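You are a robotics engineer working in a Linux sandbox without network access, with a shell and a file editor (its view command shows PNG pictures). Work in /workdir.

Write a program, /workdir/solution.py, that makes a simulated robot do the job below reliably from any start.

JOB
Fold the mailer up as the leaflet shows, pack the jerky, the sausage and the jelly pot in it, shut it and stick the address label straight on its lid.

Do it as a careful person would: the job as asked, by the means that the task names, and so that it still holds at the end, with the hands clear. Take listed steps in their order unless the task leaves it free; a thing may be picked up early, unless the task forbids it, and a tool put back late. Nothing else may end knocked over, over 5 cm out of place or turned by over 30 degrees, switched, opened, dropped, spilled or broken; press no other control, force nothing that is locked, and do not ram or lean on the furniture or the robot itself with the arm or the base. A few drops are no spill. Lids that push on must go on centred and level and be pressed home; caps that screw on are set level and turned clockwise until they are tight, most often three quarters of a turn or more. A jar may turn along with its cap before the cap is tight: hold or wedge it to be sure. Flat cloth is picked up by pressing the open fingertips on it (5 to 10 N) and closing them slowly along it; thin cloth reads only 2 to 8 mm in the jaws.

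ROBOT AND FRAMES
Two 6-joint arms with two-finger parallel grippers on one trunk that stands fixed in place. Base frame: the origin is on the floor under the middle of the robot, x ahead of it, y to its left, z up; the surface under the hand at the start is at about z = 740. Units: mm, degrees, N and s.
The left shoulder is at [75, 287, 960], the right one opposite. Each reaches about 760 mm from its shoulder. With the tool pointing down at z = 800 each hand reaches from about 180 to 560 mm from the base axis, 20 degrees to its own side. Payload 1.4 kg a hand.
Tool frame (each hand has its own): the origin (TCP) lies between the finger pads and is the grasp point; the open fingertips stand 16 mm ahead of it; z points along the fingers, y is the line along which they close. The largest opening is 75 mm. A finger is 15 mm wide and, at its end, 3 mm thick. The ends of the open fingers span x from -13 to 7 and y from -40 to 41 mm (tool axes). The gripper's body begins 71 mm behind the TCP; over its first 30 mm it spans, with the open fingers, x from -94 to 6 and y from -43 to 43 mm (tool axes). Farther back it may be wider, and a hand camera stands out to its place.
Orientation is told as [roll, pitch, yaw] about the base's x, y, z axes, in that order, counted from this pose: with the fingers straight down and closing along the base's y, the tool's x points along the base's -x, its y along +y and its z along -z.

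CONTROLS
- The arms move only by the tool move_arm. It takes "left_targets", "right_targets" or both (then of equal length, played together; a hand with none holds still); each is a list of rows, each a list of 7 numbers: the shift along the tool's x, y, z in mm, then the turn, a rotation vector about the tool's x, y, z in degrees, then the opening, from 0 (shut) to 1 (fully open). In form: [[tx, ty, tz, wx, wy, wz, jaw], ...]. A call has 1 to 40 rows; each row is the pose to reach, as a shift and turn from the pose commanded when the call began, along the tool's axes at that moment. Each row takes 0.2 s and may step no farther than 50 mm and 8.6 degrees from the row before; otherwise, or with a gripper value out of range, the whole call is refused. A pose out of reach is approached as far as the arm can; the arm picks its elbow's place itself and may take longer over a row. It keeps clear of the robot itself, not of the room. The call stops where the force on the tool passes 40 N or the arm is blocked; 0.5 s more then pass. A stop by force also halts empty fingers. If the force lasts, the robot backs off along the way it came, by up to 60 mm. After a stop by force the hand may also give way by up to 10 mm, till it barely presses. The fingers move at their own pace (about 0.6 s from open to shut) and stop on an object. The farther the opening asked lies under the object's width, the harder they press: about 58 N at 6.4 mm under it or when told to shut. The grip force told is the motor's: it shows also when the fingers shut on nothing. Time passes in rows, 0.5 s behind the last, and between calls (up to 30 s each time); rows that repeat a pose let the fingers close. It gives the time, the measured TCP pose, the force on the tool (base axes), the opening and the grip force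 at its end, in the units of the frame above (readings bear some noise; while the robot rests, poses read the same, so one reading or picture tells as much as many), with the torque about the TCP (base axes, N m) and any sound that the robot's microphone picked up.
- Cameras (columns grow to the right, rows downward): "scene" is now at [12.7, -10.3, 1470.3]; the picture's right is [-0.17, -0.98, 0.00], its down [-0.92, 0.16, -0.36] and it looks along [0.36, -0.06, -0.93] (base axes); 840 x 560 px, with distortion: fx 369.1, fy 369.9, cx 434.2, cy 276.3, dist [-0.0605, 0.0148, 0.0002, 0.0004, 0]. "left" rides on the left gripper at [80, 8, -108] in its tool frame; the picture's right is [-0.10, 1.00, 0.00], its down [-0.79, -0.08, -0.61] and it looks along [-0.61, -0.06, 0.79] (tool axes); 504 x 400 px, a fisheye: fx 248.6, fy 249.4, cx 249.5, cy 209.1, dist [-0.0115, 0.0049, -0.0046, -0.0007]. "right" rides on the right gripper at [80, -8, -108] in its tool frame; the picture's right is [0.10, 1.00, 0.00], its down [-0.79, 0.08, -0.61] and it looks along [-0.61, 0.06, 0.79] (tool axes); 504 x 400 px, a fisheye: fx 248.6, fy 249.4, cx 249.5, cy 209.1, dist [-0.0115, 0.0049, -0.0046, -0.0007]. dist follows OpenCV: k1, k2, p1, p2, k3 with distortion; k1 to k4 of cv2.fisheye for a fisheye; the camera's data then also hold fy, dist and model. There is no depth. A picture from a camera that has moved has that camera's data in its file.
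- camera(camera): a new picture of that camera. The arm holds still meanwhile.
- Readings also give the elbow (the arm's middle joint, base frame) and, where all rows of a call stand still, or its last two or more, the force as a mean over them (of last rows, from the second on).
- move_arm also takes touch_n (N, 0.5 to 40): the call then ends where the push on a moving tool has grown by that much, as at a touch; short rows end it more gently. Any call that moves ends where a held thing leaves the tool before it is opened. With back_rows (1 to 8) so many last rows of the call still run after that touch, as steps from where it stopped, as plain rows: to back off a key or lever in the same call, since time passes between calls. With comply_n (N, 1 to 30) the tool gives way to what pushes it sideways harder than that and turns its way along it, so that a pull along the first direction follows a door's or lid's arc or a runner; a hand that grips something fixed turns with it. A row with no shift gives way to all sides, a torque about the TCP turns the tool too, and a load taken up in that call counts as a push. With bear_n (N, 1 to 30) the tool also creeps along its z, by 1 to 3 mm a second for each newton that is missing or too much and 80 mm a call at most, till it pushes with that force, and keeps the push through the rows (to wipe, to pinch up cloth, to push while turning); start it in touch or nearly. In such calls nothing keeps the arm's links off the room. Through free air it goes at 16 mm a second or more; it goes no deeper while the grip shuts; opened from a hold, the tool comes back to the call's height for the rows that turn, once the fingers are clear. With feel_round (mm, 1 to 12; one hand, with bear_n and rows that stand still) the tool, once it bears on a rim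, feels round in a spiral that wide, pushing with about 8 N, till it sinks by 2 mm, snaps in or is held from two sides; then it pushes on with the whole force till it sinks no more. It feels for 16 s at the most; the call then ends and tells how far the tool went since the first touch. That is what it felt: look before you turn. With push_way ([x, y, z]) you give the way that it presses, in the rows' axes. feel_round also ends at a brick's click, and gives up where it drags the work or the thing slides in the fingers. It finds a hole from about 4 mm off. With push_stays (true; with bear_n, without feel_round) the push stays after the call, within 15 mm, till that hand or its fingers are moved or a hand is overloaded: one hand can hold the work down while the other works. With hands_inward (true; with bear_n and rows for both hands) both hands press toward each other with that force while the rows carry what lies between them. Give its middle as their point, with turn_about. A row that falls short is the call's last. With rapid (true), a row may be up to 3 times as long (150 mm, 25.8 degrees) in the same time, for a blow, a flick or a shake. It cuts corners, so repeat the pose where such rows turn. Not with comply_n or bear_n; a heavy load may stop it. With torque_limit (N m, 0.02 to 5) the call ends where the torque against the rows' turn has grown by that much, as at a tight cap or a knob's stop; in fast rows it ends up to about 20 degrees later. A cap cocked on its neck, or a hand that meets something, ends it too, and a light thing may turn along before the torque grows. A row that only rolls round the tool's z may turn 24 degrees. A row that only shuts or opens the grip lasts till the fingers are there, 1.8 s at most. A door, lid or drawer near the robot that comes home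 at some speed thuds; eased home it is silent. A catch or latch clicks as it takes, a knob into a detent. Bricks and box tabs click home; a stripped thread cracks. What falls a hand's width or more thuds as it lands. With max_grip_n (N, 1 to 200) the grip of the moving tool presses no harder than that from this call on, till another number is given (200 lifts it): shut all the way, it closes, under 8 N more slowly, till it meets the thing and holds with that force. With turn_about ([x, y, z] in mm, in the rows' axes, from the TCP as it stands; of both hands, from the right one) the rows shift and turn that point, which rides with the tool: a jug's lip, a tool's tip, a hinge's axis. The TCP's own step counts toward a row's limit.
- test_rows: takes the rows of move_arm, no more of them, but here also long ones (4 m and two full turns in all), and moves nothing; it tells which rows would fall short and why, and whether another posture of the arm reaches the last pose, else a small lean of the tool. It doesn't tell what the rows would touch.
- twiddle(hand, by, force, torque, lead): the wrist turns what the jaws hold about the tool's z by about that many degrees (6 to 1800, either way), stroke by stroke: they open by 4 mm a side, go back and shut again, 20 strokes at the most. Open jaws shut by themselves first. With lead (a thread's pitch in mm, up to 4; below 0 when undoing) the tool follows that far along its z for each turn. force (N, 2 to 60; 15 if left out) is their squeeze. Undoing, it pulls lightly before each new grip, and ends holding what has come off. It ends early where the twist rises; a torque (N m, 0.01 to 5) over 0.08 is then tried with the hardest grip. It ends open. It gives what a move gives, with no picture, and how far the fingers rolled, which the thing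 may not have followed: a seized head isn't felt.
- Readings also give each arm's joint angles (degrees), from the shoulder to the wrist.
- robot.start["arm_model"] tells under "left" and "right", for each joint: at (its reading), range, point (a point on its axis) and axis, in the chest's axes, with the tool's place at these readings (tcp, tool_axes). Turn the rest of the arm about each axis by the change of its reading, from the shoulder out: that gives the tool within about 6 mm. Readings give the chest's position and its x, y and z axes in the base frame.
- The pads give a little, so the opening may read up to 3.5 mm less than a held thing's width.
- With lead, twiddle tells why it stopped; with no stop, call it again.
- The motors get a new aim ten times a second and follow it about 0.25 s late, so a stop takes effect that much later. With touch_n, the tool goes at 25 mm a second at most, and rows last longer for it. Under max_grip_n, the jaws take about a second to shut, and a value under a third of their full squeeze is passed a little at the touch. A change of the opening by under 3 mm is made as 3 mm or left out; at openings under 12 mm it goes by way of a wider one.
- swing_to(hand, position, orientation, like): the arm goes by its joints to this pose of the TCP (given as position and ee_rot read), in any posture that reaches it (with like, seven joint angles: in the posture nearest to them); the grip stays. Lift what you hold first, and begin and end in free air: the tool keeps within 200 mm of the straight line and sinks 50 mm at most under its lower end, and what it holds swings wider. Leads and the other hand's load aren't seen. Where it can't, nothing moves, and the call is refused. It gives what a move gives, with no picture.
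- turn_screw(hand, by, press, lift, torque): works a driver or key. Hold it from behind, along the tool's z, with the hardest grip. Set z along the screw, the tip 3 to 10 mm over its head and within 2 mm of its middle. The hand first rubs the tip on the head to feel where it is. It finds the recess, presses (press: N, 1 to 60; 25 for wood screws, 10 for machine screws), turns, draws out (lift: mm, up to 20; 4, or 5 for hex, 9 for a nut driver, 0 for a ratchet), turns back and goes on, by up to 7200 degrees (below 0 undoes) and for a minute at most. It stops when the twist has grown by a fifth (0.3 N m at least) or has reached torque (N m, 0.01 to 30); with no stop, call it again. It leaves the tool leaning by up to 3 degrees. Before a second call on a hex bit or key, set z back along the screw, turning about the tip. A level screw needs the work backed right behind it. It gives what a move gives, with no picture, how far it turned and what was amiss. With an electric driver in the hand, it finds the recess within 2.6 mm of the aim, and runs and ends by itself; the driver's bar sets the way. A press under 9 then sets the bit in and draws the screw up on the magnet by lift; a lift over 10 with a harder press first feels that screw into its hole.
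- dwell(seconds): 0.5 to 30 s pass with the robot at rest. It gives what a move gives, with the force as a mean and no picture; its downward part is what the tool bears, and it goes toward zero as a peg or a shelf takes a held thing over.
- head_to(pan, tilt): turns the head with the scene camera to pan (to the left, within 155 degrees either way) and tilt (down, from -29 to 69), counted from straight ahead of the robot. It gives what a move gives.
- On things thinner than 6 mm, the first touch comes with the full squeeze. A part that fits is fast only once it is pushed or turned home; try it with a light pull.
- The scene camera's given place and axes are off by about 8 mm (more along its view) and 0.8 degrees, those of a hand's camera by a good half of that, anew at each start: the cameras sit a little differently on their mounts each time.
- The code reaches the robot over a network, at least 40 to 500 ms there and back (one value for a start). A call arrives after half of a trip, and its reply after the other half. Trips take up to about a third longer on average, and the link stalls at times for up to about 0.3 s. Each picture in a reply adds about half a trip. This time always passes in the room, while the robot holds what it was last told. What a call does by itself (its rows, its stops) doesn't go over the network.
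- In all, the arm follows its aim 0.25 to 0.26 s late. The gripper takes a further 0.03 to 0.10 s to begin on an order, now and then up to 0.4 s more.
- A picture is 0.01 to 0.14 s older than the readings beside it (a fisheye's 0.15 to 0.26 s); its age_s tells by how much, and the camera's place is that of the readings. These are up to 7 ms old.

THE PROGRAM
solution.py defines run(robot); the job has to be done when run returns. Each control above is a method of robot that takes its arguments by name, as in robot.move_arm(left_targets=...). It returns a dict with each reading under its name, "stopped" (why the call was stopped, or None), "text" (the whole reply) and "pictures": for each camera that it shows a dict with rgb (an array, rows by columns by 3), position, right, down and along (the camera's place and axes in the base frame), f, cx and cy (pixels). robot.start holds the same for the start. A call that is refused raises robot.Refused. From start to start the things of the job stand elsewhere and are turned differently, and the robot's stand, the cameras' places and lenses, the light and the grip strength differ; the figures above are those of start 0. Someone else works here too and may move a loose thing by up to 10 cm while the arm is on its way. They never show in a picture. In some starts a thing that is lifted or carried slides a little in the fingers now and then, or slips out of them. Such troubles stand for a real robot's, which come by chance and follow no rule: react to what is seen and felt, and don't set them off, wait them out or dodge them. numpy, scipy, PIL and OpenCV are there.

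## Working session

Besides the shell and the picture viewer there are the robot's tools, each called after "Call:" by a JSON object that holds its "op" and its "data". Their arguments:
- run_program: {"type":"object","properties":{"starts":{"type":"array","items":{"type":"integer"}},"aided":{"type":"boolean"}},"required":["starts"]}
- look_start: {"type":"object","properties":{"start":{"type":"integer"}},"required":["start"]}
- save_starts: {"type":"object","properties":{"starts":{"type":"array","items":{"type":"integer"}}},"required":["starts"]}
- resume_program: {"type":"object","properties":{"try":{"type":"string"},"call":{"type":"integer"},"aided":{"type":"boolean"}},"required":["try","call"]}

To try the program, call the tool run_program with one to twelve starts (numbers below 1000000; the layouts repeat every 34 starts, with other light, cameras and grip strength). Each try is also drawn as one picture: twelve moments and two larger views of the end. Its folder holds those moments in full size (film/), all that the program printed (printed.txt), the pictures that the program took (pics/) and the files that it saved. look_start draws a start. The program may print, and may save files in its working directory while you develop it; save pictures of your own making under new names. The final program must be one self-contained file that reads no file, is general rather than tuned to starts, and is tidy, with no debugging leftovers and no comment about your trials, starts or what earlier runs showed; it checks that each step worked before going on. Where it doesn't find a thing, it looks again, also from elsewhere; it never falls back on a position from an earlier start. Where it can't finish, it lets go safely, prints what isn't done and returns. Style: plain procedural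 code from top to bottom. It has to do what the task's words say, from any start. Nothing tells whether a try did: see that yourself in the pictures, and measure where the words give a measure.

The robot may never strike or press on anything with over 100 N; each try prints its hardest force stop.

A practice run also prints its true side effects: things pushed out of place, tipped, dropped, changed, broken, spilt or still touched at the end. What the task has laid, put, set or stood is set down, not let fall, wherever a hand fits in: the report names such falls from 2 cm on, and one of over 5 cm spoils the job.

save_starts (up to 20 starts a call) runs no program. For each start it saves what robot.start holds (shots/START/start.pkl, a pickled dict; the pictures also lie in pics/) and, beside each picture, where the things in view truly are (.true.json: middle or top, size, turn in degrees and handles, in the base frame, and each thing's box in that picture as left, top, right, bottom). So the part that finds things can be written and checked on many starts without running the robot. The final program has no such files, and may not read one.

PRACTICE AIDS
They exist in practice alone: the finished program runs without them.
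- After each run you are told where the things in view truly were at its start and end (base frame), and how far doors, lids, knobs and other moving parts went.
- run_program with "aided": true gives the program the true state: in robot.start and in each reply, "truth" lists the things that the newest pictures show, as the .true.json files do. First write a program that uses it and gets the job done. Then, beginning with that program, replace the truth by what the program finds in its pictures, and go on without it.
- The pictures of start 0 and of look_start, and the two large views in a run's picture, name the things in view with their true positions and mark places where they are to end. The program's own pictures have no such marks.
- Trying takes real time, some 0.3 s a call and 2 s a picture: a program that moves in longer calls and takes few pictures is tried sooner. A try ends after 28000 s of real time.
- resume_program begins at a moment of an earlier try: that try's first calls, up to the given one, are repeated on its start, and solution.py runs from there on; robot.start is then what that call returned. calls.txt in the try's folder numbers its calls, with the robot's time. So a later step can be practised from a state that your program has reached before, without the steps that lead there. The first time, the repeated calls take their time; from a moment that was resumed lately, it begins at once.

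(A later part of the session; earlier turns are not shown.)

```bash
cd /workdir && cat src/4_fold.py
```

```text
# ---------------------------------------------------------------- lifting flat panels

def hold_down(hand, point, R, bias):
    """Press the floor on the table with shut fingertips."""
    travel(hand, tip(point + 110 * Z, R, 0))
    touch = tip(point + 4 * Z, R)
    move(hand, tip(point + 25 * Z, R), step=25)
    move(hand, touch, lean(hand, touch, -4 * Z), step=8)
    spot = vec(*point[:2], where(hand)[2])
    if spot[2] > TABLE_Z + 12:
        raise Failure(f'the {hand} hand did not get down to the floor of the mailer')
    for force in (19, 15, 12):
        if not move(hand, lean(hand, tip(spot, R), bias - force * Z), step=6):
            break


def toward_robot(way):
    across = np.cross(Z, way)
    return across if across[0] < 0 else -across


def lifter(hand, edge, way, radius):
    """What a hand needs to swing a panel up: its free edge, the way to its hinge and how far that is."""
    camera_side = toward_robot(way)
    return SimpleNamespace(hand=hand, edge=edge, way=way, radius=radius, camera_side=camera_side, ground=0, shift=0,
                           face=3 * np.sign(frame(-Z, camera_side)[:, 1] @ way))


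def at_edge(lift, ahead, height, push=0, up=0, tilt=-8, back=0):
    """Shut fingertips, flat side first, `ahead` of where the edge lay; `back` leans the hand toward the robot."""
    R = rot(np.cross(Z, lift.camera_side), back) @ tilted(lift.way, tilt, lift.camera_side)
    pose = tip(lift.edge + ahead * lift.way + (lift.ground + height) * Z, R, 0, y=lift.face)
    return lean(lift.hand, pose, push * lift.way + up * Z)


def on_arc(lift, angle, reach, force=0, push=0, tilt=45, back=0, under=2):
    """Fingertips on the panel's underside, `reach` from its hinge; `push` is a force toward the hinge."""
    c, s = cos_sin(angle)
    return at_edge(lift, lift.shift + lift.radius - reach * c - under * s, reach * s + under * (.75 - c),
                   push * c + force * s, force * c - push * s, tilt, back)


def got_to(lift):
    offset = where(lift.hand, vec(0, lift.face, TIP[2])) - lift.edge
    return offset @ lift.way, offset[2] - lift.ground


def creep_to_edge(lift, aim):
    """The fingertips would stick on the table, so they float just over it until the edge stops them."""
    height = 1.5
    move(lift.hand, at_edge(lift, aim - 4, height + 3), at_edge(lift, aim, height), step=6)
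    for _ in range(14):
        ahead, over = got_to(lift)
        if aim - ahead > 12 or ahead > 9:
            break
        height += np.clip(1 - over, -1, 1)
        aim += 3.5 * (abs(1 - over) < .7 or aim - ahead > 6)
        move(lift.hand, at_edge(lift, ahead, height, .17 * (aim - ahead)))
    ahead = got_to(lift)[0]
    move(lift.hand, *[at_edge(lift, ahead, 0, 1.5, -2.5)] * 2, at_edge(lift, ahead, 0, 2.8, -1), step=4)
    lift.shift = np.clip(got_to(lift)[0], -8, 8)


def hook(lift, first_lift, crease):
    """Get the fingertips under the free edge of a flat panel and lift it by 20 degrees.

    The edge is first raised by friction and let go, which leaves a gap under it for the second
    go. `crease` is the force that bends it.
    """
    hand = lift.hand
    travel(hand, at_edge(lift, -18, 90))
    move(hand, at_edge(lift, -18, 15), step=25)
    move(hand, at_edge(lift, -16, 3), at_edge(lift, -16, 0, 0, -3), step=8)
    lift.ground += np.clip(got_to(lift)[1], -5, 5)
    move(hand, at_edge(lift, -16, 5))
    creep_to_edge(lift, -12)
    move(hand, *(at_edge(lift, lift.shift, first_lift + more, 2.8, 2.2) for more in (-1, 0)), step=3)
    move(hand, at_edge(lift, lift.shift - 12, first_lift + 2), step=10)
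    creep_to_edge(lift, lift.shift - 10)
    firm, yielding = max(2.8, crease), 10 if crease > 3 else 20
    arc = [on_arc(lift, angle, lift.radius, 1 + crease * min(1, angle / yielding), 2.8 if angle < 5 else firm, tilt, under=0)
           for angle, tilt in ((1, 0), (2, 10), (3, 20), (4, 30), (6, 40), (8, 45), (12, 45), (16, 45), (20, 45))]
    move(hand, *arc[:6], step=5)
    move(hand, *arc[6:], step=8)


# ---------------------------------------------------------------- front and back wall

def overbend(lift, start, end, tilt):
    """Bend a wall far over, and keep it there for a while, so that it springs back to upright."""
    angles = [*np.arange(start, end, 8), end, end, end]
    follow(lift.hand, [on_arc(lift, angle, 56, tilt=tilt) for angle in angles], 22)
    dwell(30)
    move(lift.hand, on_arc(lift, 130, 56, 4, tilt=tilt), on_arc(lift, 105, 56, 2, tilt=tilt),
         on_arc(lift, 75, 56, tilt=tilt), on_arc(lift, 25, 56, tilt=55), step=15)


def look_at_walls(**expected):
    """Look with both hands aside. Bending a wall far over also bends its ears and the lid back."""
    ranges = {'front': (0, 110), 'back': (0, 110), 'lid': (-70, 50)}
    ranges.update({f'{side} {wall} ear': (-50, 130) for side in SIDE for wall in ('front', 'back')})
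    park('left', 'right')
    look('left', 'right', **{name: (expected.get(name, S.box[name]), *limits) for name, limits in ranges.items()
                             if name in ('front', 'back') or S.box[PANELS[name][0]] > 30})


def fold_front_wall():
    for _ in range(6):
        way = box_way(0, 1, 0)
        lift = lifter('right', box_point(25, -131, 0), way, 69)
        hold_down('left', box_point(25, 25, 0), tilted(-way, 30, toward_robot(way)), -2.5 * way)
        if S.box['front'] < 25:
            hook(lift, 4, 4.5)
            move('right', on_arc(lift, 30, 66, 4, 3), on_arc(lift, 45, 58, 4, 1),
                 *(on_arc(lift, angle, 55, 4.5) for angle in (60, 75, 85)), step=8)
            look('right', front=(75, 0, 110))
        else:
            travel('right', on_arc(lift, 45, 160))
            move('right', on_arc(lift, 8, 95), on_arc(lift, 12, 60), on_arc(lift, S.box['front'] - 10, 56), step=15)
        if S.box['front'] >= 25:
            overbend(lift, S.box['front'] + 10, 147, 45)
            S.box['front'] = 85
        move('right', on_arc(lift, 20, 110), on_arc(lift, 45, 160), step=25)
        lift_off('left')
        look_at_walls()
        if S.box['front'] > 72:
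            return
    raise Failure('the front wall could not be folded up')


def fold_back_wall():
    """The lid is lifted by its flap; the fingertips then slide down it to the back wall."""
    for _ in range(6):
        way = box_way(0, -1, 0)
        lift = lifter('left', box_point(0, 313, 0), way, 251)
        hold_down('right', box_point(0, -24, 0), tilted(-way, 10, toward_robot(way)), -2.5 * way)
        if S.box['back'] + S.box['lid'] < 30:
            hook(lift, 35, 1.3)
            move('left', on_arc(lift, 22, 240, 1.5, 1, 60), on_arc(lift, 24, 212, 1.5, 1, 70), on_arc(lift, 28, 172, 2, 1, 70),
                 on_arc(lift, 40, 160, 2, 0, 68), on_arc(lift, 55, 150, 2, 0, 66), on_arc(lift, 70, 140, 2, 0, 65), step=15)
            move('left', on_arc(lift, 68, 100, 2, 0, 65), on_arc(lift, 66, 56, 3, 1, 65), on_arc(lift, 85, 56, 5, 0, 60), step=12)
            look('left', back=(80, 0, 110), lid=(0, -40, 40))
        else:
            travel('left', on_arc(lift, 20, 290, tilt=55))
            move('left', on_arc(lift, 14, 255, tilt=62), on_arc(lift, 18, 130, tilt=65), on_arc(lift, 25, 56, tilt=58), step=20)
        if S.box['back'] >= 25:
            overbend(lift, S.box['back'] + 5, 149, 52)
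            S.box.update(back=80, lid=-30)
        move('left', on_arc(lift, 20, 130, tilt=65), on_arc(lift, 20, 255, tilt=62), step=20)
        lift_off('right')
        look_at_walls()
        if S.box['back'] > 68:
            return
    raise Failure('the back wall could not be folded up')


def carrying_poses(hand, heading, goal):
    """Poses that pinch the front wall and slide the mailer toward `goal`, as far as the hand reaches."""
    start = vec(S.box['x'], S.box['y'], S.box['yaw'])
    change = vec(*(goal[:2] - start[:2]), wrap(goal[2] - start[2]))
    along = 35 * np.sign(box_way(1, 0, 0) @ vec(-.5, SIDE[hand], 0)) * (abs(change[2]) > 25)
    poses = []
    for x, y, yaw in np.linspace(start, start + change, 13):
        p, R, _ = tip(vec(x, y, TABLE_Z) + rot(Z, yaw) @ vec(along, -63, 38), frame(-Z, rot(Z, yaw + heading) @ X))
        if min(ease(hand, (p + height * Z, R)) for height in (0, 70)) < 5:
            break
        poses.append(((p, R, None), {'x': x, 'y': y, 'yaw': yaw}))
    return hand, poses


def carry_to(spot):
    """Slide the mailer to a spot by its front wall, in as many bites as it takes."""
    for _ in range(6):
        if is_at(spot, 12, 5):
            return
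        hands = ('right', 'left') if S.box['yaw'] < -50 else ('right',)
        hand, route = max((carrying_poses(hand, heading, vec(*S.spots[spot])) for hand in hands for heading in (0, 180)),
                          key=lambda option: len(option[1]))
        if len(route) < 2:
            break
        (p, R, _), away = route[0][0], box_way(0, -7, 0)
        travel(hand, (p + away + 70 * Z, R, 60))
        move(hand, (p + away + 12 * Z, R, None), (p, R, None), step=20)
        jaws(hand, 0, max_grip_n=30)
        move(hand, *(pose for pose, _ in route[1:]), step=15)
        jaws(hand, 45, max_grip_n=200)
        lift_off(hand, height=70)
        S.box.update(route[-1][1])
        look_at_walls()
    raise Failure('the mailer could not be brought into place')


# ---------------------------------------------------------------- the sides

EAR_ANGLES = (-35, 0, 45, 90, 150)
# At these angles of an ear: the bearing of the wrist from the fingertips, the tilt, the camera's bearing.
EAR_HAND = {'front': ((-58, -58, -42, -10, 12), (20, 39, 45, 48, 44), (-15, -35, -55, -55, -20)),
            'back': ((12, 11, 4, -15, -35), (53, 53, 53, 50, 42), (-80, -77, -78, -90, -125))}


def hold_floor(side):
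    s = -SIDE[side]
    R = rot(box_way(1, 0, 0), 15) @ tilted(box_way(s, 0, 0), 8, box_way(0, -1, 0))
    hold_down(OTHER[side], box_point(-45 * s, -15, 0), R, box_way(s, 0, 0))


def on_ear(side, wall, angle, off=(0, 0, 0)):
    """Fingertips low down on an ear's outer face; `off` shifts them outward, away from the floor and up."""
    s, e = -SIDE[side], 1 if wall == 'back' else -1
    (c, n), (ce, ne) = cos_sin(S.box[wall]), cos_sin(angle)
    up, inward = vec(0, e * c, n), vec(0, -e * n, c)
    bearing, tilt, camera = (np.interp(angle, EAR_ANGLES, values) for values in EAR_HAND[wall])
    outward, camera_side = (box_way(*(rot(Z, turn) @ X * (s, 1, 1))) for turn in (bearing - off[0] / 4, camera))
    point = vec(97.5 * s, 61.5 * e, 1.5) + 13 * up + 45 * (ce * s * X + ne * inward) + vec(s, e, 1) * off
    return against(box_point(*point), box_way(*(ce * inward - ne * s * X)), tilted(-outward, tilt, camera_side))


def fold_ear(side, wall):
    """Push an ear round until it nearly lies against its wall; it springs back to square."""
    start = np.clip(S.box[f'{side} {wall} ear'] - 22, -55, 60)
    off = (55, 8, 4) if wall == 'back' and start < 40 else (0, 0, 0)
    travel(side, on_ear(side, wall, start, np.add(off, (0, 0, 100))))
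    move(side, on_ear(side, wall, start, off), on_ear(side, wall, start), step=20)
    follow(side, [on_ear(side, wall, angle) for angle in (*np.arange(start + 15, 145, 15), 152, 152)], 4)
    dwell(8)
    move(side, *(on_ear(side, wall, angle) for angle in (130, 100, 75, 55)), step=15)
    move(side, on_ear(side, wall, 55, (45, 0, 10)), on_ear(side, wall, 55, (55, 0, 100)), step=25)


def behind_wing(side, back, lid, off=0, x=128):
    """Fingertips `off` behind the lid's wing, with back wall and lid at these angles."""
    s = -SIDE[side]
    (c, n), (cl, nl) = cos_sin(back), cos_sin(back + lid)
    point, normal = box_point(x * s, 61.5 + 69 * c + 48 * cl, 1.5 + 69 * n + 48 * nl), box_way(0, -nl, cl)
    return against(point - off * normal, normal, tilted(unit(box_way(-s, .15, 0)), 68, box_way(0, -1, 0)))


def right_back_wall(side):
    """Push the lid forward until the back ear stands on the floor; the back wall then stays upright."""
    start = S.box['back'], S.box['lid']
    p, R, _ = behind_wing(side, *start, 25, 180)
    travel(side, (p + 40 * Z, R, 0))
    move(side, (p, R, 0), behind_wing(side, *start, 25), step=20)
    follow(side, [behind_wing(side, *angles) for angles in np.linspace(start, (92, 12), 6)], 3)
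    dwell(4)
    move(side, behind_wing(side, 85, -5), behind_wing(side, 85, -5, 20), behind_wing(side, 85, -5, 20, 180), step=12)
    lift_off(side, height=40)
    S.box.update(back=85, lid=-5)


def right_front_wall(side):
    s = -SIDE[side]
    R = rot(box_way(1, 0, 0), 10) @ tilted(box_way(-s, 0, 0), 20, box_way(-s, -.7, 0))

    def at(y, z, force=0):
        return lean(side, tip(box_point(80 * s, y, z), R, 0), box_way(0, force, 0))

    travel(side, at(-105, 110))
    move(side, at(-105, 45), at(-80, 45), at(-64, 45, 1.5), step=15)
    move(side, at(-95, 50), at(-95, 110), step=20)
    S.box['front'] = 85


def raise_side(side):
    """Stand the side's outer and inner wall up as one; the fingertips stay behind the inner wall."""
    s = -SIDE[side]
    for _ in range(5):
        lift = lifter(side, box_point(246 * s, -8, 0), box_way(-s, 0, 0), 145)
        hook(lift, 20, 1.8)
        move(side, *(on_arc(lift, angle, reach, force, push, tilt, np.interp(angle, (20, 75), (0, 25))) for angle, reach, force, push, tilt in (
            (30, 138, 1.5, 1, 50), (45, 125, 1.5, 0, 50), (60, 118, 1.5, 0, 45), (75, 118, 2, 0, 45), (88, 118, 2, 0, 45))), step=12)
        look(side, **{side + '_outer': (75, 0, 100), side + '_top': (8, 0, 40), side + '_inner': (8, 0, 40)})
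        if S.box[side + ' outer'] > 40:
            p, R, _ = on_arc(lift, 90, 122)
            return in_box(p + R @ TIP)[0] * s - 105.8
    raise Failure(f'the {side} side could not be lifted')


def rolling(side, shift, angle, tilt, force, gap):
    """The inner of the open fingers on the inner wall, which has come over by this angle in all."""
    s, (c, n) = -SIDE[side], cos_sin(angle)
    inward = box_way(-s, 0, 0)
    R = rot(box_way(1, 0, 0), np.interp(angle, (150, 225), (25, 45))) @ tilted(inward, tilt, box_way(0, -1, 0))
    finger = np.sign(R[:, 1] @ inward) * gap / 2
    x = np.interp(angle, (90, 180, 270), (100.9, 98.5, 94)) + 50 * c + np.interp(angle, (90, 180, 270), (4, 2, 1.5)) * n
    z = np.interp(angle, (180, 270), (74, 70)) + 50 * n - 2 * c
    point = box_point(s * (shift + x), np.interp(angle, (150, 225), (-8, 30)), z)
    return lean(side, tip(point, R, gap, y=finger), force * (inward * n + Z * c), vec(0, finger, TIP[2]))


def roll_over(side, shift):
    """Bend the inner wall over the ears with one finger, while the other keeps the outer wall up."""
    move(side, *(rolling(side, shift, 90, 45, 2.5, gap) for gap in range(0, 76, 15)), step=10)
    move(side, *(rolling(side, shift, *stage) for stage in (
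        (105, 42, 4, 75), (120, 36, 4, 75), (135, 28, 4, 75), (150, 18, 4, 75), (165, 8, 4, 75), (185, 0, 4, 72))), step=10)


def regain_side(side):
    """Get the jaws back astride a side that has sprung open."""
    s = -SIDE[side]

    def at(x, z, tilt, gap, force=0):
        R = rot(box_way(1, 0, 0), 25) @ tilted(box_way(-s, 0, 0), tilt, box_way(0, -1, 0))
        finger = np.sign(R[:, 1] @ box_way(s, 0, 0)) * gap / 2
        return lean(side, tip(box_point(s * x, 0, z), R, gap, y=finger), box_way(-s * force, 0, 0))

    travel(side, at(185, 110, 45, OPEN))
    move(side, at(185, 35, 45, OPEN), at(140, 35, 45, OPEN, 1), at(104, 45, 45, OPEN, 3), at(104, 55, 20, 62, 3), step=12)


def astride(side, shift, height, gap, down=0, outward=0):
    """Both fingers down along the double wall, with the crook of the hand on its top."""
    s = -SIDE[side]
    point = box_point(s * (shift + 97.5 + max(gap - 10, 0) / 2 * (outward > 0)), 35, height)
    pose = tip(point, rot(box_way(1, 0, 0), 45) @ frame(-Z, box_way(0, -1, 0)), gap)
    return lean(side, lean(side, pose, -down * Z, vec(8, 0, -65)), box_way(s * outward, 0, 0))


def lock_side(side, shift):
    """Squeeze the walls together and press the tabs into their slots."""
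    move(side, *(rolling(side, shift, angle, 0, force, gap) for angle, force, gap in (
        (200, 3, 62), (212, 3, 52), (225, 2, 44), (240, 1, 34), (250, 1, 28))), step=6)
    move(side, astride(side, shift, 18, 28, 5), step=5)
    for _ in range(3):
        jaws(side, 0)
        move(side, astride(side, shift, 18, 0, 15, 5), step=6)
        move(side, astride(side, shift, 18, 20, 15, 5))
        move(side, astride(side, shift, 18, 20, 20, 4), step=8)
        if S.clicks >= 2:
            break
        move(side, astride(side, shift, 18, 20, 5), step=8)
    move(side, astride(side, shift, 25, 35), step=8)
    move(side, astride(side, shift, 115, 35), step=20)


def wall_ranges():
    return {'front': (S.box['front'], 50, 100), 'back': (S.box['back'], 50, 100), 'lid': (S.box['lid'], -70, 50)}


def right_walls(side):
    """The ears of a wall that leans outward stand too high for a side to roll over them."""
    if 'back' not in S.fixed:
        right_back_wall(side)
        right_front_wall(side)
        look(side, **wall_ranges())


def fold_ears(side):
    carry_to('right' if side == 'right' else 'rest')
    hold_floor(side)
    for _ in range(4):
        undone = [wall for wall in ('front', 'back') if S.box[f'{side} {wall} ear'] < 78]
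        if not undone:
            break
        for wall in undone:
            fold_ear(side, wall)
        look(side, **{f'{side} {wall} ear': (85, -50, 110) for wall in ('front', 'back')}, **wall_ranges())
    else:
        raise Failure(f'the {side} ears could not be folded in')
    right_walls(side)


def fold_side(side):
    """Roll a side over its ears until its tabs are heard to click in and it is seen to stand."""
    shift = raise_side(side)
    roll_over(side, shift)
    for _ in range(4):
        S.clicks = 0
        lock_side(side, shift)
        lift_off(OTHER[side])
        park('left', 'right')
        locked = {side + ' ' + part: 90 for part in ('outer', 'top', 'inner', 'front ear', 'back ear')}
        S.box.update(locked, front=88, back=88)
        look('left', 'right', lid=(S.box['lid'], -70, 50), **{side + '_outer': (90, 20, 95)})
        if S.clicks and S.box[side + ' outer'] > 75:
            S.fixed.update(locked, front=88, back=88)
            return S.box.update(S.fixed)
        look('left', 'right', **wall_ranges(), **{side + '_outer': (50, 20, 95), side + '_top': (40, 10, 100), side + '_inner': (70, 30, 120)})
        hold_floor(side)
        right_walls(side)
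        regain_side(side)
        shift = 0
    raise Failure(f'the {side} side could not be locked')
```

```bash
cd /workdir && cat src/2_vision.py
```

```text
# ---------------------------------------------------------------- pictures

def add_colours(view):
    """Measure the picture's colours against the table's."""
    red, green, blue = cv2.split(cv2.GaussianBlur(view.rgb.astype(np.float32), (0, 0), .8) + 1)
    warmth, greenness = np.log(red / blue), np.log(green / np.sqrt(red * blue))
    lit = red + green + blue > 90
    table_warmth = np.percentile(cv2.blur(warmth, (7, 7))[lit], 6)
    view.warmth = (warmth - table_warmth) / .8  # 0 on the table, 1 on card, about 0.4 on grey
    bare = lit & (np.abs(view.warmth) < .1)
    view.greenness = greenness - np.median(greenness[bare])
    view.light = green / np.median(green[bare])
    view.redness = red - np.exp(table_warmth) * blue  # zero on the table, in light or shade
    view.table = (view.warmth < .22) & (np.abs(view.greenness) < .08) & (view.light > .3)
    view.card = (np.abs(view.warmth - 1.1) < .35) & (np.abs(view.greenness) < .09)


def take_picture(camera):
    """A view: a picture with its camera's true place."""
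    view = SimpleNamespace(**call('camera', camera=camera)['pictures'][camera], camera=camera)
    view.eye = view.read_eye = vec(*view.position)
    view.axes = view.read_axes = np.column_stack([view.right, view.down, view.along])
    if camera in SIDE:
        p, R = read_pose(camera)
        view.q, view.gap = read_joints(camera), jaw_gap(camera)
        view.read_eye, view.read_axes = R.T @ (view.eye - p), R.T @ view.axes
    add_colours(view)
    return placed(view, S.errors[camera])


def placed(view, errors):
    """The view with its camera where it truly is, given these errors of its mount and arm."""
    p, R = true_pose(view.camera, view.q, errors) if view.camera in SIDE else (np.zeros(3), np.eye(3))
    return SimpleNamespace(**{**vars(view), 'eye': p + R @ (view.read_eye + errors[-6:-3]),
                              'axes': R @ from_turn(errors[-3:]) @ view.read_axes})


def project(view, points):
    x, y, z = np.moveaxis((points - view.eye) @ view.axes, -1, 0)
    k = view.dist
    if view.model == 'fisheye':
        r = np.hypot(x, y) + 1e-9
        angle = np.arctan2(r, z)
        a = np.minimum(angle, 1.4) ** 2
        scale = angle * (1 + a * (k[0] + a * (k[1] + a * (k[2] + a * k[3])))) / r
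        u, v = x * scale, y * scale
    else:
        x, y = x / z, y / z
        a = x * x + y * y
        scale = 1 + a * (k[0] + a * (k[1] + a * k[4]))
        u = x * scale + 2 * k[2] * x * y + k[3] * (a + 2 * x * x)
        v = y * scale + 2 * k[3] * x * y + k[2] * (a + 2 * y * y)
    return np.stack([view.f * u + view.cx, view.fy * v + view.cy], -1)


def sample(image, pixels, outside=0):
    return map_coordinates(image, [pixels[..., 1], pixels[..., 0]], order=1, cval=outside)


def square(half, cell):
    """A level grid of offsets; rows run along y and columns along x."""
    line = np.arange(-round(half / cell), round(half / cell) + 1) * cell
    return np.stack([*np.meshgrid(line, line), np.zeros((len(line),) * 2)], -1)


def draw(shape, polygons):
    mask = np.zeros(shape, np.uint8)
    for polygon in polygons:
        cv2.fillPoly(mask, [np.round(polygon * 16).astype(np.int32)], 1, shift=4)
    return mask


def closed_line(corners, spacing):
    """Points along a polygon, its corners among them."""
    corners = vec(*corners)
    return np.vstack([np.linspace(a, b, int(np.linalg.norm(b - a) / spacing) + 1, endpoint=False)
                      for a, b in zip(corners, np.roll(corners, -1, 0))])


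def find_table(view):
    """Note the table's rectangle, short of the leaflet at its back."""
    ground = vec(500, 0, TABLE_Z) + square(800, 5)
    bare = sample(view.table.astype(np.float32), project(view, ground)) > .9
    bare = cv2.morphologyEx(bare.astype(np.uint8), cv2.MORPH_OPEN, np.ones((5, 5)))
    _, blobs, stats, _ = cv2.connectedComponentsWithStats(bare)
    near = (ground[..., 0] > 100) & (ground[..., 0] < 700)
    points = ground[(blobs > 0) & (stats[blobs, cv2.CC_STAT_AREA] > 1500) & near][:, :2]
    if len(points) < 4000:
        raise Failure('the table is not in sight')
    S.table = SimpleNamespace(front=np.percentile(points[:, 0], .5) + 5, back=750,
                              left=np.percentile(points[:, 1], 99.7), right=np.percentile(points[:, 1], .3))


def over_table(view):
    """The part of the picture that has the table as its background."""
    t = S.table
    rim = closed_line([(t.front, t.left, TABLE_Z), (t.back, t.left, TABLE_Z),
                       (t.back, t.right, TABLE_Z), (t.front, t.right, TABLE_Z)], 20)
    return draw(view.table.shape, [project(view, rim)]) > 0


def match(view, layers, stencil, middle, half, turns, cell, plane=np.eye(3)):
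    """The best score, place and turn of a flat stencil laid on a plane through `middle`."""
    reach = 85
    ground = middle + square(half + reach, cell) @ plane.T
    pixels = project(view, ground)
    maps = np.dstack([sample(layer.astype(np.float32), pixels) for layer in layers])
    offsets, best = square(reach, cell), (-np.inf, middle, 0)
    for turn in turns:
        along, across, _ = np.moveaxis(np.abs(offsets @ rot(Z, turn)), -1, 0)
        weights = np.dstack(stencil(along, across)).astype(np.float32)
        score = cv2.matchTemplate(maps, weights / weights.clip(0).sum(), cv2.TM_CCORR)
        row, column = np.unravel_index(score.argmax(), score.shape)
        if score.max() > best[0]:
            best = score.max(), ground[row + len(offsets) // 2, column + len(offsets) // 2], turn
    return best


def inside(distance):
    """1 within a border and 0 beyond it, with a soft step; `distance` counts outward."""
    return np.clip(.5 - distance / 2, 0, 1)


def jerky_stencil(along, across):
    box, sticker = (inside(np.maximum(along - a, across - b)) for a, b in ((50, 26), (42, 19.5)))
    return box - 1.5 * sticker, .3 * sticker - .6 * (box - sticker)


def sausage_stencil(along, across):
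    out = np.hypot(np.maximum(along - 51, 0), across) - 19
    band = inside(along - 28)
    return inside(out) * (2 - 2 * band) - inside(out - 8) * (1 - band), (2 * inside(out) - inside(out - 6)) * band * .5


def jelly_stencil(along, across):
    out = np.hypot(along, across) - 23
    return [2 * inside(out) - inside(out - 7)]


def label_stencil(along, across):
    out = np.maximum(along - 42, across - 30)
    return [2 * inside(out) - inside(out - 8) - .8 * inside(out + 7)]


# size: length, width, height; face: the height of what its stencil shows
THINGS = {
    'sausage': SimpleNamespace(size=(140, 38, 36), face=18, stencil=sausage_stencil, colours=('red', 'cream')),
    'jerky': SimpleNamespace(size=(100, 52, 20), face=20, stencil=jerky_stencil, colours=('green', 'cream')),
    'jelly pot': SimpleNamespace(size=(46, 46, 38), face=37, stencil=jelly_stencil, colours=('gold',)),
    'label': SimpleNamespace(size=(84, 60, 0), face=75, stencil=label_stencil, colours=('white',)),
}
FOODS = ('sausage', 'jerky', 'jelly pot')


def colour(view, name):
    warmth, greenness, light = view.warmth, view.greenness, view.light
    return {'red': (warmth > .8) & (greenness < -.11),
            'green': (warmth < .85) & (greenness > .12) & (light < 1),
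            'gold': (warmth > .75) & (greenness > .06) & (light > .45),
            'cream': (np.abs(warmth - .55) < .25) & (np.abs(greenness) < .12) & (light > .95),
            'white': (np.abs(warmth - .35) < .3) & (light > 1.25)}[name]


def find_thing(view, name, near, half, raised=0):
    """A food or the label within `half` of a place: its middle at table height and its turn, or None."""
    thing = THINGS[name]
    layers = [colour(view, shade) for shade in thing.colours]
    middle = vec(near[0], near[1], TABLE_Z + raised + thing.face)
    turns = [0] if name == 'jelly pot' else np.arange(-90, 90, 5)
    _, middle, turn = match(view, layers, thing.stencil, middle, half, turns, 3)
    score, middle, turn = match(view, layers, thing.stencil, middle, 6, turn + np.arange(-5, 5.1, .5), 1)
    found = SimpleNamespace(place=vec(*middle[:2], TABLE_Z), turn=turn, score=score)
    return found if score > (.55 if name == 'label' else .4) else None


# ---------------------------------------------------------------- the model of the card

def card_panels():
    """name: (parent, a point of its hinge, the way it reaches out from there, its flat outline)."""
    def mirrored(half):
        return half + [(-x, y) for x, y in half[::-1]]

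    panels = {
        'floor': (None, (0, 0), (1, 0), mirrored([(100.9, -61.5), (100.9, 61.5)])),
        'front': ('floor', (0, -61.5), (0, -1), mirrored([(97.5, -61.5), (97.5, -131.3), (11, -131.3), (6, -122.5)])),
        'back': ('floor', (0, 61.5), (0, 1), mirrored([(97.5, 61.5), (97.5, 130.7)])),
        'lid': ('back', (0, 130.7), (0, 1), mirrored([(90, 130.7), (90, 250)])),
        'flap': ('lid', (0, 250), (0, 1), mirrored([(85, 250), (85, 294), (80, 305), (72, 311), (63, 313.2)])),
    }
    ear = [(97.5, 64.5), (152, 64.5), (156, 69.5), (156, 112.5), (131, 126.5), (97.5, 128.8)]
    wing = [(90, 132.5), (101, 135), (111, 139.5), (120, 146), (131, 156.5), (150, 184), (150, 221.7), (90, 244.5)]
    for side, s in (('left', -1), ('right', 1)):
        for name, parent, hinge, outline in (
                ('front ear', 'front', 97.5, [(x, -y) for x, y in ear]),
                ('back ear', 'back', 97.5, ear),
                ('wing', 'lid', 90, wing),
                ('outer', 'floor', 100.9, [(100.9, -63), (169.7, -63), (169.7, 63), (100.9, 63)]),
                ('top', side + ' outer', 169.7, [(169.7, -59), (176.6, -58.5), (176.6, 58.5), (169.7, 59)]),
                ('inner', side + ' top', 176.6, [(176.6, -58.5), (245.5, -55.6), (245.5, 55.6), (176.6, 58.5)])):
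            panels[f'{side} {name}'] = (parent, (s * hinge, 0), (s, 0), [(s * x, y) for x, y in outline])
    return panels


PANELS = card_panels()
RIMS = {name: closed_line([(x, y, 1.5) for x, y in panel[3]], 7) for name, panel in PANELS.items()}
RIM_ENDS = np.cumsum([len(rim) for rim in RIMS.values()])[:-1]
RIM_NEXT = np.concatenate([np.roll(part, -1) for part in np.split(np.arange(sum(map(len, RIMS.values()))), RIM_ENDS)])
HINGES = list(PANELS)[1:]
LINE_WEIGHT = 2


def card_points(box):
    """The rims of all panels and their normals; box holds x, y, yaw and each hinge's angle."""
    frames = {'floor': (rot(Z, box['yaw']), vec(box['x'], box['y'], TABLE_Z))}
    for name in HINGES:
        parent, hinge, (dx, dy), _ = PANELS[name]
        (R, p), fold, hinge = frames[parent], rot((dy, -dx, 0), box[name]), vec(*hinge, 1.5)
        frames[name] = R @ fold, p + R @ (hinge - fold @ hinge)
    return (np.vstack([RIMS[name] @ R.T + p for name, (R, p) in frames.items()]),
            np.vstack([np.tile(R[:, 2], (len(RIMS[name]), 1)) for name, (R, _) in frames.items()]))


def silhouette(view, points):
    return draw(view.table.shape, np.split(project(view, points), RIM_ENDS))


def box_point(x, y, z):
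    return vec(S.box['x'], S.box['y'], TABLE_Z) + box_way(x, y, z)


def box_way(x, y, z):
    return rot(Z, S.box['yaw']) @ vec(x, y, z)


def in_box(point):
    return (point - box_point(0, 0, 0)) @ rot(Z, S.box['yaw'])


def card_evidence(view):
    """1 where the picture shows card, -1 where it shows the table."""
    return (view.card & over_table(view)).astype(np.float32) - view.table


def best_shift(evidence, mask, reach):
    """The score of the best shift of a mask over the evidence, and that shift in pixels."""
    padded = cv2.copyMakeBorder(evidence, reach, reach, reach, reach, cv2.BORDER_CONSTANT)
    score = cv2.matchTemplate(padded, mask.astype(np.float32), cv2.TM_CCORR)
    _, best, _, shift = cv2.minMaxLoc(score)
    return best, vec(*shift) - reach


def search_box(view, turns, reach):
    """Shift and turn the whole model to where it covers the card in the scene picture best."""
    evidence, tries = card_evidence(view), []
    for turn in turns:
        box = {**S.box, 'yaw': wrap(S.box['yaw'] + turn)}
        tries.append((*best_shift(evidence, silhouette(view, card_points(box)[0]), reach), box))
    _, shift, S.box = max(tries, key=lambda item: item[0])
    ground = box_point(0, 0, 0) + square(3 * reach, 2).reshape(-1, 3)
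    miss = project(view, ground) - project(view, box_point(0, 0, 0)) - shift
    S.box['x'], S.box['y'], _ = ground[np.argmin(np.hypot(*miss.T))]


def rim_edges(view, box, reach):
    """Where the card's outline against the table is seen, within `reach` pixels of the model's.

    Gives the rim points concerned, their face (+-1.5 mm), their outward normals in the picture
    and the seen edge's coordinate along each normal.
    """
    points, normals = card_points(box)
    mask = (silhouette(view, points + 1.5 * normals) | silhouette(view, points - 1.5 * normals)).astype(np.float32)
    middles = (points + points[RIM_NEXT]) / 2
    pixels = project(view, middles)
    across = unit((project(view, points[RIM_NEXT]) - project(view, points)) @ [[0, 1], [-1, 0]] + 1e-9)
    index, outward = np.tile(np.arange(len(points)), 2), np.vstack([across, -across])
    thick = (project(view, middles + 1.5 * normals) - pixels)[index]
    face = np.sign((thick * outward).sum(1))
    pixels = pixels[index] + face[:, None] * thick
    free = sum(sample(mask, pixels + k * outward, 1) for k in (2, 4)) < .05
    index, outward, face, pixels = index[free], outward[free], face[free], pixels[free]

    offsets = np.arange(-reach - 4, reach + 4.1, .5)
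    scan = pixels[:, None] + offsets[:, None] * outward[:, None]
    warmth, redness = sample(view.warmth, scan, .5), sample(view.redness, scan)
    card_to_table = (np.minimum(warmth[:, :-14], warmth[:, 2:-12]) > .72) & \
                    (np.maximum(warmth[:, 12:-2], warmth[:, 14:]) < .27)
    fall, offsets = redness[:, 5:-9] - redness[:, 9:-5], offsets[8:-8]
    before, here, after = fall[:, :-2], fall[:, 1:-1], fall[:, 2:]
    peak = card_to_table[:, 1:-1] & (here >= before) & (here > after)
    exact = offsets + .25 * (before - after) / np.minimum(before - 2 * here + after, -1e-6)
    nearest = np.argmin(np.where(peak, np.abs(offsets), np.inf), 1)
    seen = (pixels * outward).sum(1) + exact[np.arange(len(index)), nearest]
    found = peak.any(1)
    return SimpleNamespace(index=index[found], face=1.5 * face[found], outward=outward[found], seen=seen[found])


def edge_misses(view, edges, points, normals):
    spots = (points[edges.index] + points[RIM_NEXT[edges.index]]) / 2 + edges.face[:, None] * normals[edges.index]
    return (project(view, spots) * edges.outward).sum(1) - edges.seen


def solve(misses, x, mean, spread, scale, rounds=2):
    """Gauss-Newton steps on misses (pixels), shy of those beyond `scale`, with a prior on x."""
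    for _ in range(rounds):
        miss = misses(x)
        slope = np.column_stack([misses(x + .01 * d) - miss for d in np.diag(spread)]) / .01
        weight = .25 / (1 + (miss / scale) ** 2)
        normal = slope.T @ (slope * weight[:, None]) + np.eye(len(x))
        x = x - spread * np.linalg.solve(normal, slope.T @ (weight * miss) + (x - mean) / spread)
    return x


def fit_edges(model, mean, spread, reaches):
    """Fit x, where model(x) gives a box and views, to the card's outline; gives x and the edges used."""
    x = mean
    for reach in reaches:
        box, views = model(x)
        edges = [rim_edges(view, box, reach) for view in views]

        def misses(trial):
            trial_box, trial_views = model(trial)
            card = card_points(trial_box)
            return np.concatenate([edge_misses(view, part, *card) for view, part in zip(trial_views, edges)])

        x = solve(misses, x, mean, spread, reach / 4)
    return x, edges


def fit_box(views, loose=()):
    """Bring the model in line with the views; `loose` names the hinges that may have moved far."""
    names = ['x', 'y', 'yaw'] + HINGES
    spread = vec(10, 10, 5, *(.1 if name in S.fixed else 15 if name in loose else 1 if abs(S.box[name]) < 5 else 4
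                              for name in HINGES))
    x, edges = fit_edges(lambda x: (dict(zip(names, x)), views), vec(*(S.box[name] for name in names)),
                         spread, (10, 6, 3, 3))
    S.box = dict(zip(names, x))
    return edges


def disagreement(view):
    """The share of the card in the picture that the model does not account for, either way."""
    evidence, mask = card_evidence(view), silhouette(view, card_points(S.box)[0])
    wrong = np.where(mask > 0, evidence < 0, evidence > 0).astype(np.uint8)
    wrong = cv2.erode(wrong, np.ones((3, 3))) & cv2.dilate(mask, np.ones((41, 41)))
    return wrong.sum() / max(1, (mask * np.abs(evidence)).sum())


def line_evidence(view):
    """Positive along cut edges and borders of the card, slightly negative on its smooth faces."""
    known = (view.card | view.table).astype(np.uint8)
    known = cv2.erode(cv2.morphologyEx(known, cv2.MORPH_CLOSE, np.ones((5, 5))), np.ones((5, 5)))
    shade = np.log(view.light)
    slope = cv2.GaussianBlur(np.hypot(*np.gradient(shade)), (0, 0), 1)
    plain = np.median(slope[view.card]) if view.card.any() else 0
    return (np.clip((slope - plain) / .04, 0, 1) - .15).astype(np.float32) * known


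def sketch(view, points):
    """The model's picture: 1 on its panels, 2 on the rims that are in sight."""
    image, rims = np.zeros(view.table.shape, np.uint8), np.split(points, RIM_ENDS)
    pixels = np.split(np.round(16 * project(view, points)).astype(np.int32), RIM_ENDS)
    depth = [np.linalg.norm(rim.mean(0) - view.eye) + 1000 * (rim[:, 2].max() < TABLE_Z + 8) for rim in rims]
    for index in np.argsort(depth)[::-1]:
        cv2.fillPoly(image, [pixels[index]], 1, shift=4)
        cv2.polylines(image, [pixels[index]], True, 2, 2, shift=4)
    return image


def scan_hinges(views, ranges):
    """Try each of these hinges through its range and keep the angle that fits the pictures best."""
    evidence = [(card_evidence(view), LINE_WEIGHT * line_evidence(view)) for view in views] if ranges else []

    def score(angles):
        points = card_points({**S.box, **angles})[0]
        total = -sum(abs(angle - ranges[name][0]) for name, angle in angles.items())
        for view, (card, lines) in zip(views, evidence):
            image = sketch(view, points)
            total += card[image > 0].sum() * .3 + lines[image == 2].sum()
        return total

    if 'flap' in ranges:  # the lid and its flap can only be told together
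        S.box.update(max(({'lid': lid, 'flap': flap} for lid in np.arange(*ranges['lid'][1:], 7.)
                          for flap in np.arange(*ranges['flap'][1:], 13.)), key=score))
    for name, (_, low, high) in ranges.items():
        S.box.update(max(({name: angle} for angle in np.arange(low, high + 1, 4.)), key=score))
    for reach, step in ((12, 3), (3, 1)):
        for name in ranges:
            S.box.update(max(({name: S.box[name] + change} for change in range(-reach, reach + 1, step)), key=score))


def look(*hands, **ranges):
    """Update the model from the scene camera and these hands' cameras.

    Each range is (expected, lowest, highest) for a hinge that was just worked on.
    """
    views = [take_picture(camera) for camera in ('scene', *hands)]
    ranges = {name.replace('_', ' '): limits for name, limits in ranges.items() if name.replace('_', ' ') not in S.fixed}
    S.box.update({name: limits[0] for name, limits in ranges.items()})
    start, fits = S.box.copy(), []
    searches = ((), 0), ((-10, -5, 0, 5, 10), 25), (range(-60, 61, 5), 90), (range(0, 360, 6), 130)
    for turns, reach in searches[:3] if S.fixed else searches:
        if reach:
            S.box = start.copy()
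            search_box(views[0], turns, reach)
        for _ in range(2 if ranges else 1):
            scan_hinges(views, ranges)
            fit_box(views, ranges)
        fits.append((disagreement(views[0]) + .004 * len(fits), S.box))
        if fits[-1][0] < .02 + .004 * len(fits):
            break
    S.box = min(fits, key=lambda fit: fit[0])[1]
    return views


# ---------------------------------------------------------------- calibration

SCENE_SPREAD = vec(10, 10, 12, .8, .8, .8)
# For the left hand, mirrored for the right: fingertips, bearing and size of the tilt, camera's bearing.
CALIBRATION_POSES = (((400, 190, 880), -90, 10, 100), ((380, 60, 870), -90, 45, 90), ((470, 110, 890), -10, 40, 100),
                     ((400, 120, 870), -90, 45, 180), ((340, 40, 900), 0, 5, 170), ((450, -60, 880), -30, 40, 200),
                     ((350, 130, 890), 160, 10, 130))


def find_blank():
    """Find the table and the flat blank, and fit the scene camera's place to its outline."""
    view = take_picture('scene')
    find_table(view)
    S.box = {'x': 400, 'y': -50, 'yaw': 0, **dict.fromkeys(HINGES, 0)}
    for turns, reach in ((range(0, 360, 10), 170), (range(0, 360, 6), 60), (range(-12, 13, 2), 30)):
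        search_box(view, turns, reach)

    def model(x):
        return {**S.box, 'x': x[0], 'y': x[1], 'yaw': x[2]}, [placed(view, x[3:])]

    x, (edges,) = fit_edges(model, np.r_[S.box['x'], S.box['y'], S.box['yaw'], S.errors['scene']],
                            np.r_[30, 30, 10, SCENE_SPREAD], (12, 8, 5, 3, 3))
    S.box, (view,) = model(x)
    S.errors['scene'] = x[3:]
    return (view, edges) if len(edges.seen) > 100 and disagreement(view) < .05 else None


def outline_in_hand_view(view):
    """The blank's edges in a picture whose camera is some degrees off its reading."""
    _, shift = best_shift(card_evidence(view), silhouette(view, card_points(S.box)[0]), 45)
    guess = np.r_[0, 0, 0, view.axes @ np.degrees(vec(shift[1], -shift[0], 0) / view.f)]

    def model(x):
        return S.box, [SimpleNamespace(**{**vars(view), 'eye': view.eye + x[:3], 'axes': from_turn(x[3:]) @ view.axes})]

    return fit_edges(model, guess, vec(8, 8, 8, 3, 3, 3), (25, 15, 8, 4, 3))[1][0]


def fingertips_in(views):
    """Pairs of a corner of an open fingertip, in the tool's frame, and the pixel that shows it."""
    first, pairs = views[0], []
    for s in (1, -1):
        corner = vec(7, s * (first.gap / 2 + 1.2), TIP[2])
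        expected = project(SimpleNamespace(**{**vars(first), 'eye': first.read_eye, 'axes': first.read_axes}), corner)
        pixels = expected + square(22, .25)[..., :2]
        patches = [sample(view.light, pixels) for view in views]
        shade = np.mean([patch / np.percentile(patch, 70) for patch in patches], 0)
        dark = (shade < (np.percentile(shade, 4) + np.percentile(shade, 70)) / 2).astype(np.uint8)
        blobs = cv2.connectedComponents(dark)[1]
        finger = pixels[blobs == np.bincount(blobs[-1], dark[-1]).argmax()]
        end = finger[finger[:, 1] < finger[:, 1].min() + 2]
        if np.ptp(end[:, 0]) < 9:
            pairs.append((corner, vec(end[:, 0].mean(), end[:, 1].min())))
    return pairs


def adjust(sightings):
    """Fit the blank's place and the errors of all cameras and arms to the sightings together."""
    fingertips = {hand: fingertips_in([view for view, _ in sightings if view.camera == hand]) for hand in SIDE}

    def unpack(x):
        return {**S.box, 'x': x[0], 'y': x[1], 'yaw': x[2]}, {'scene': x[3:9], 'left': x[9:24], 'right': x[24:]}

    def misses(x):
        box, errors = unpack(x)
        card, parts = card_points(box), []
        for view, edges in sightings:
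            view = placed(view, errors[view.camera])
            parts.append(edge_misses(view, edges, *card))
            if view.camera in SIDE:
                p, R = true_pose(view.camera, view.q, errors[view.camera])
                parts += [2 * (project(view, p + R @ corner) - pixel) for corner, pixel in fingertips[view.camera]]
        return np.concatenate(parts)

    mean = np.r_[S.box['x'], S.box['y'], S.box['yaw'], np.zeros(36)]
    x = np.r_[mean[:3], S.errors['scene'], np.zeros(30)]
    for scale in (100, 5, 1.5):
        x = solve(misses, x, mean, np.r_[30, 30, 10, SCENE_SPREAD, ARM_SPREAD, ARM_SPREAD], scale)
    S.box, S.errors = unpack(x)
    return np.median(np.abs(misses(x)))


def calibrate():
    """Show the flat blank to each hand's camera from several sides."""
    for pan, tilt in ((0, 62), (-8, 66), (8, 58)):
        call('head_to', pan=pan, tilt=tilt)
        S.errors = {'scene': np.zeros(6), 'left': np.zeros(15), 'right': np.zeros(15)}
        park('left', 'right')
        sightings = [find_blank()]
        if not sightings[0]:
            continue
        for hand, s in SIDE.items():
            for point, bearing, lead, camera_side in CALIBRATION_POSES:
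                R = tilted(rot(Z, s * bearing) @ X, lead, rot(Z, s * camera_side) @ X)
                travel(hand, tip(vec(1, s, 1) * point, R, OPEN))
                dwell(.5)
                view = take_picture(hand)
                sightings.append((view, outline_in_hand_view(view)))
            park(hand)
        before = box_point(0, 250, 0), box_point(0, -130, 0)
        look()
        undisturbed = np.abs(np.subtract(before, (box_point(0, 250, 0), box_point(0, -130, 0)))).max() < 3
        if undisturbed and adjust(sightings) < .8:
            return
    raise Failure('the flat blank was not found, or the cameras could not be calibrated on it')
```

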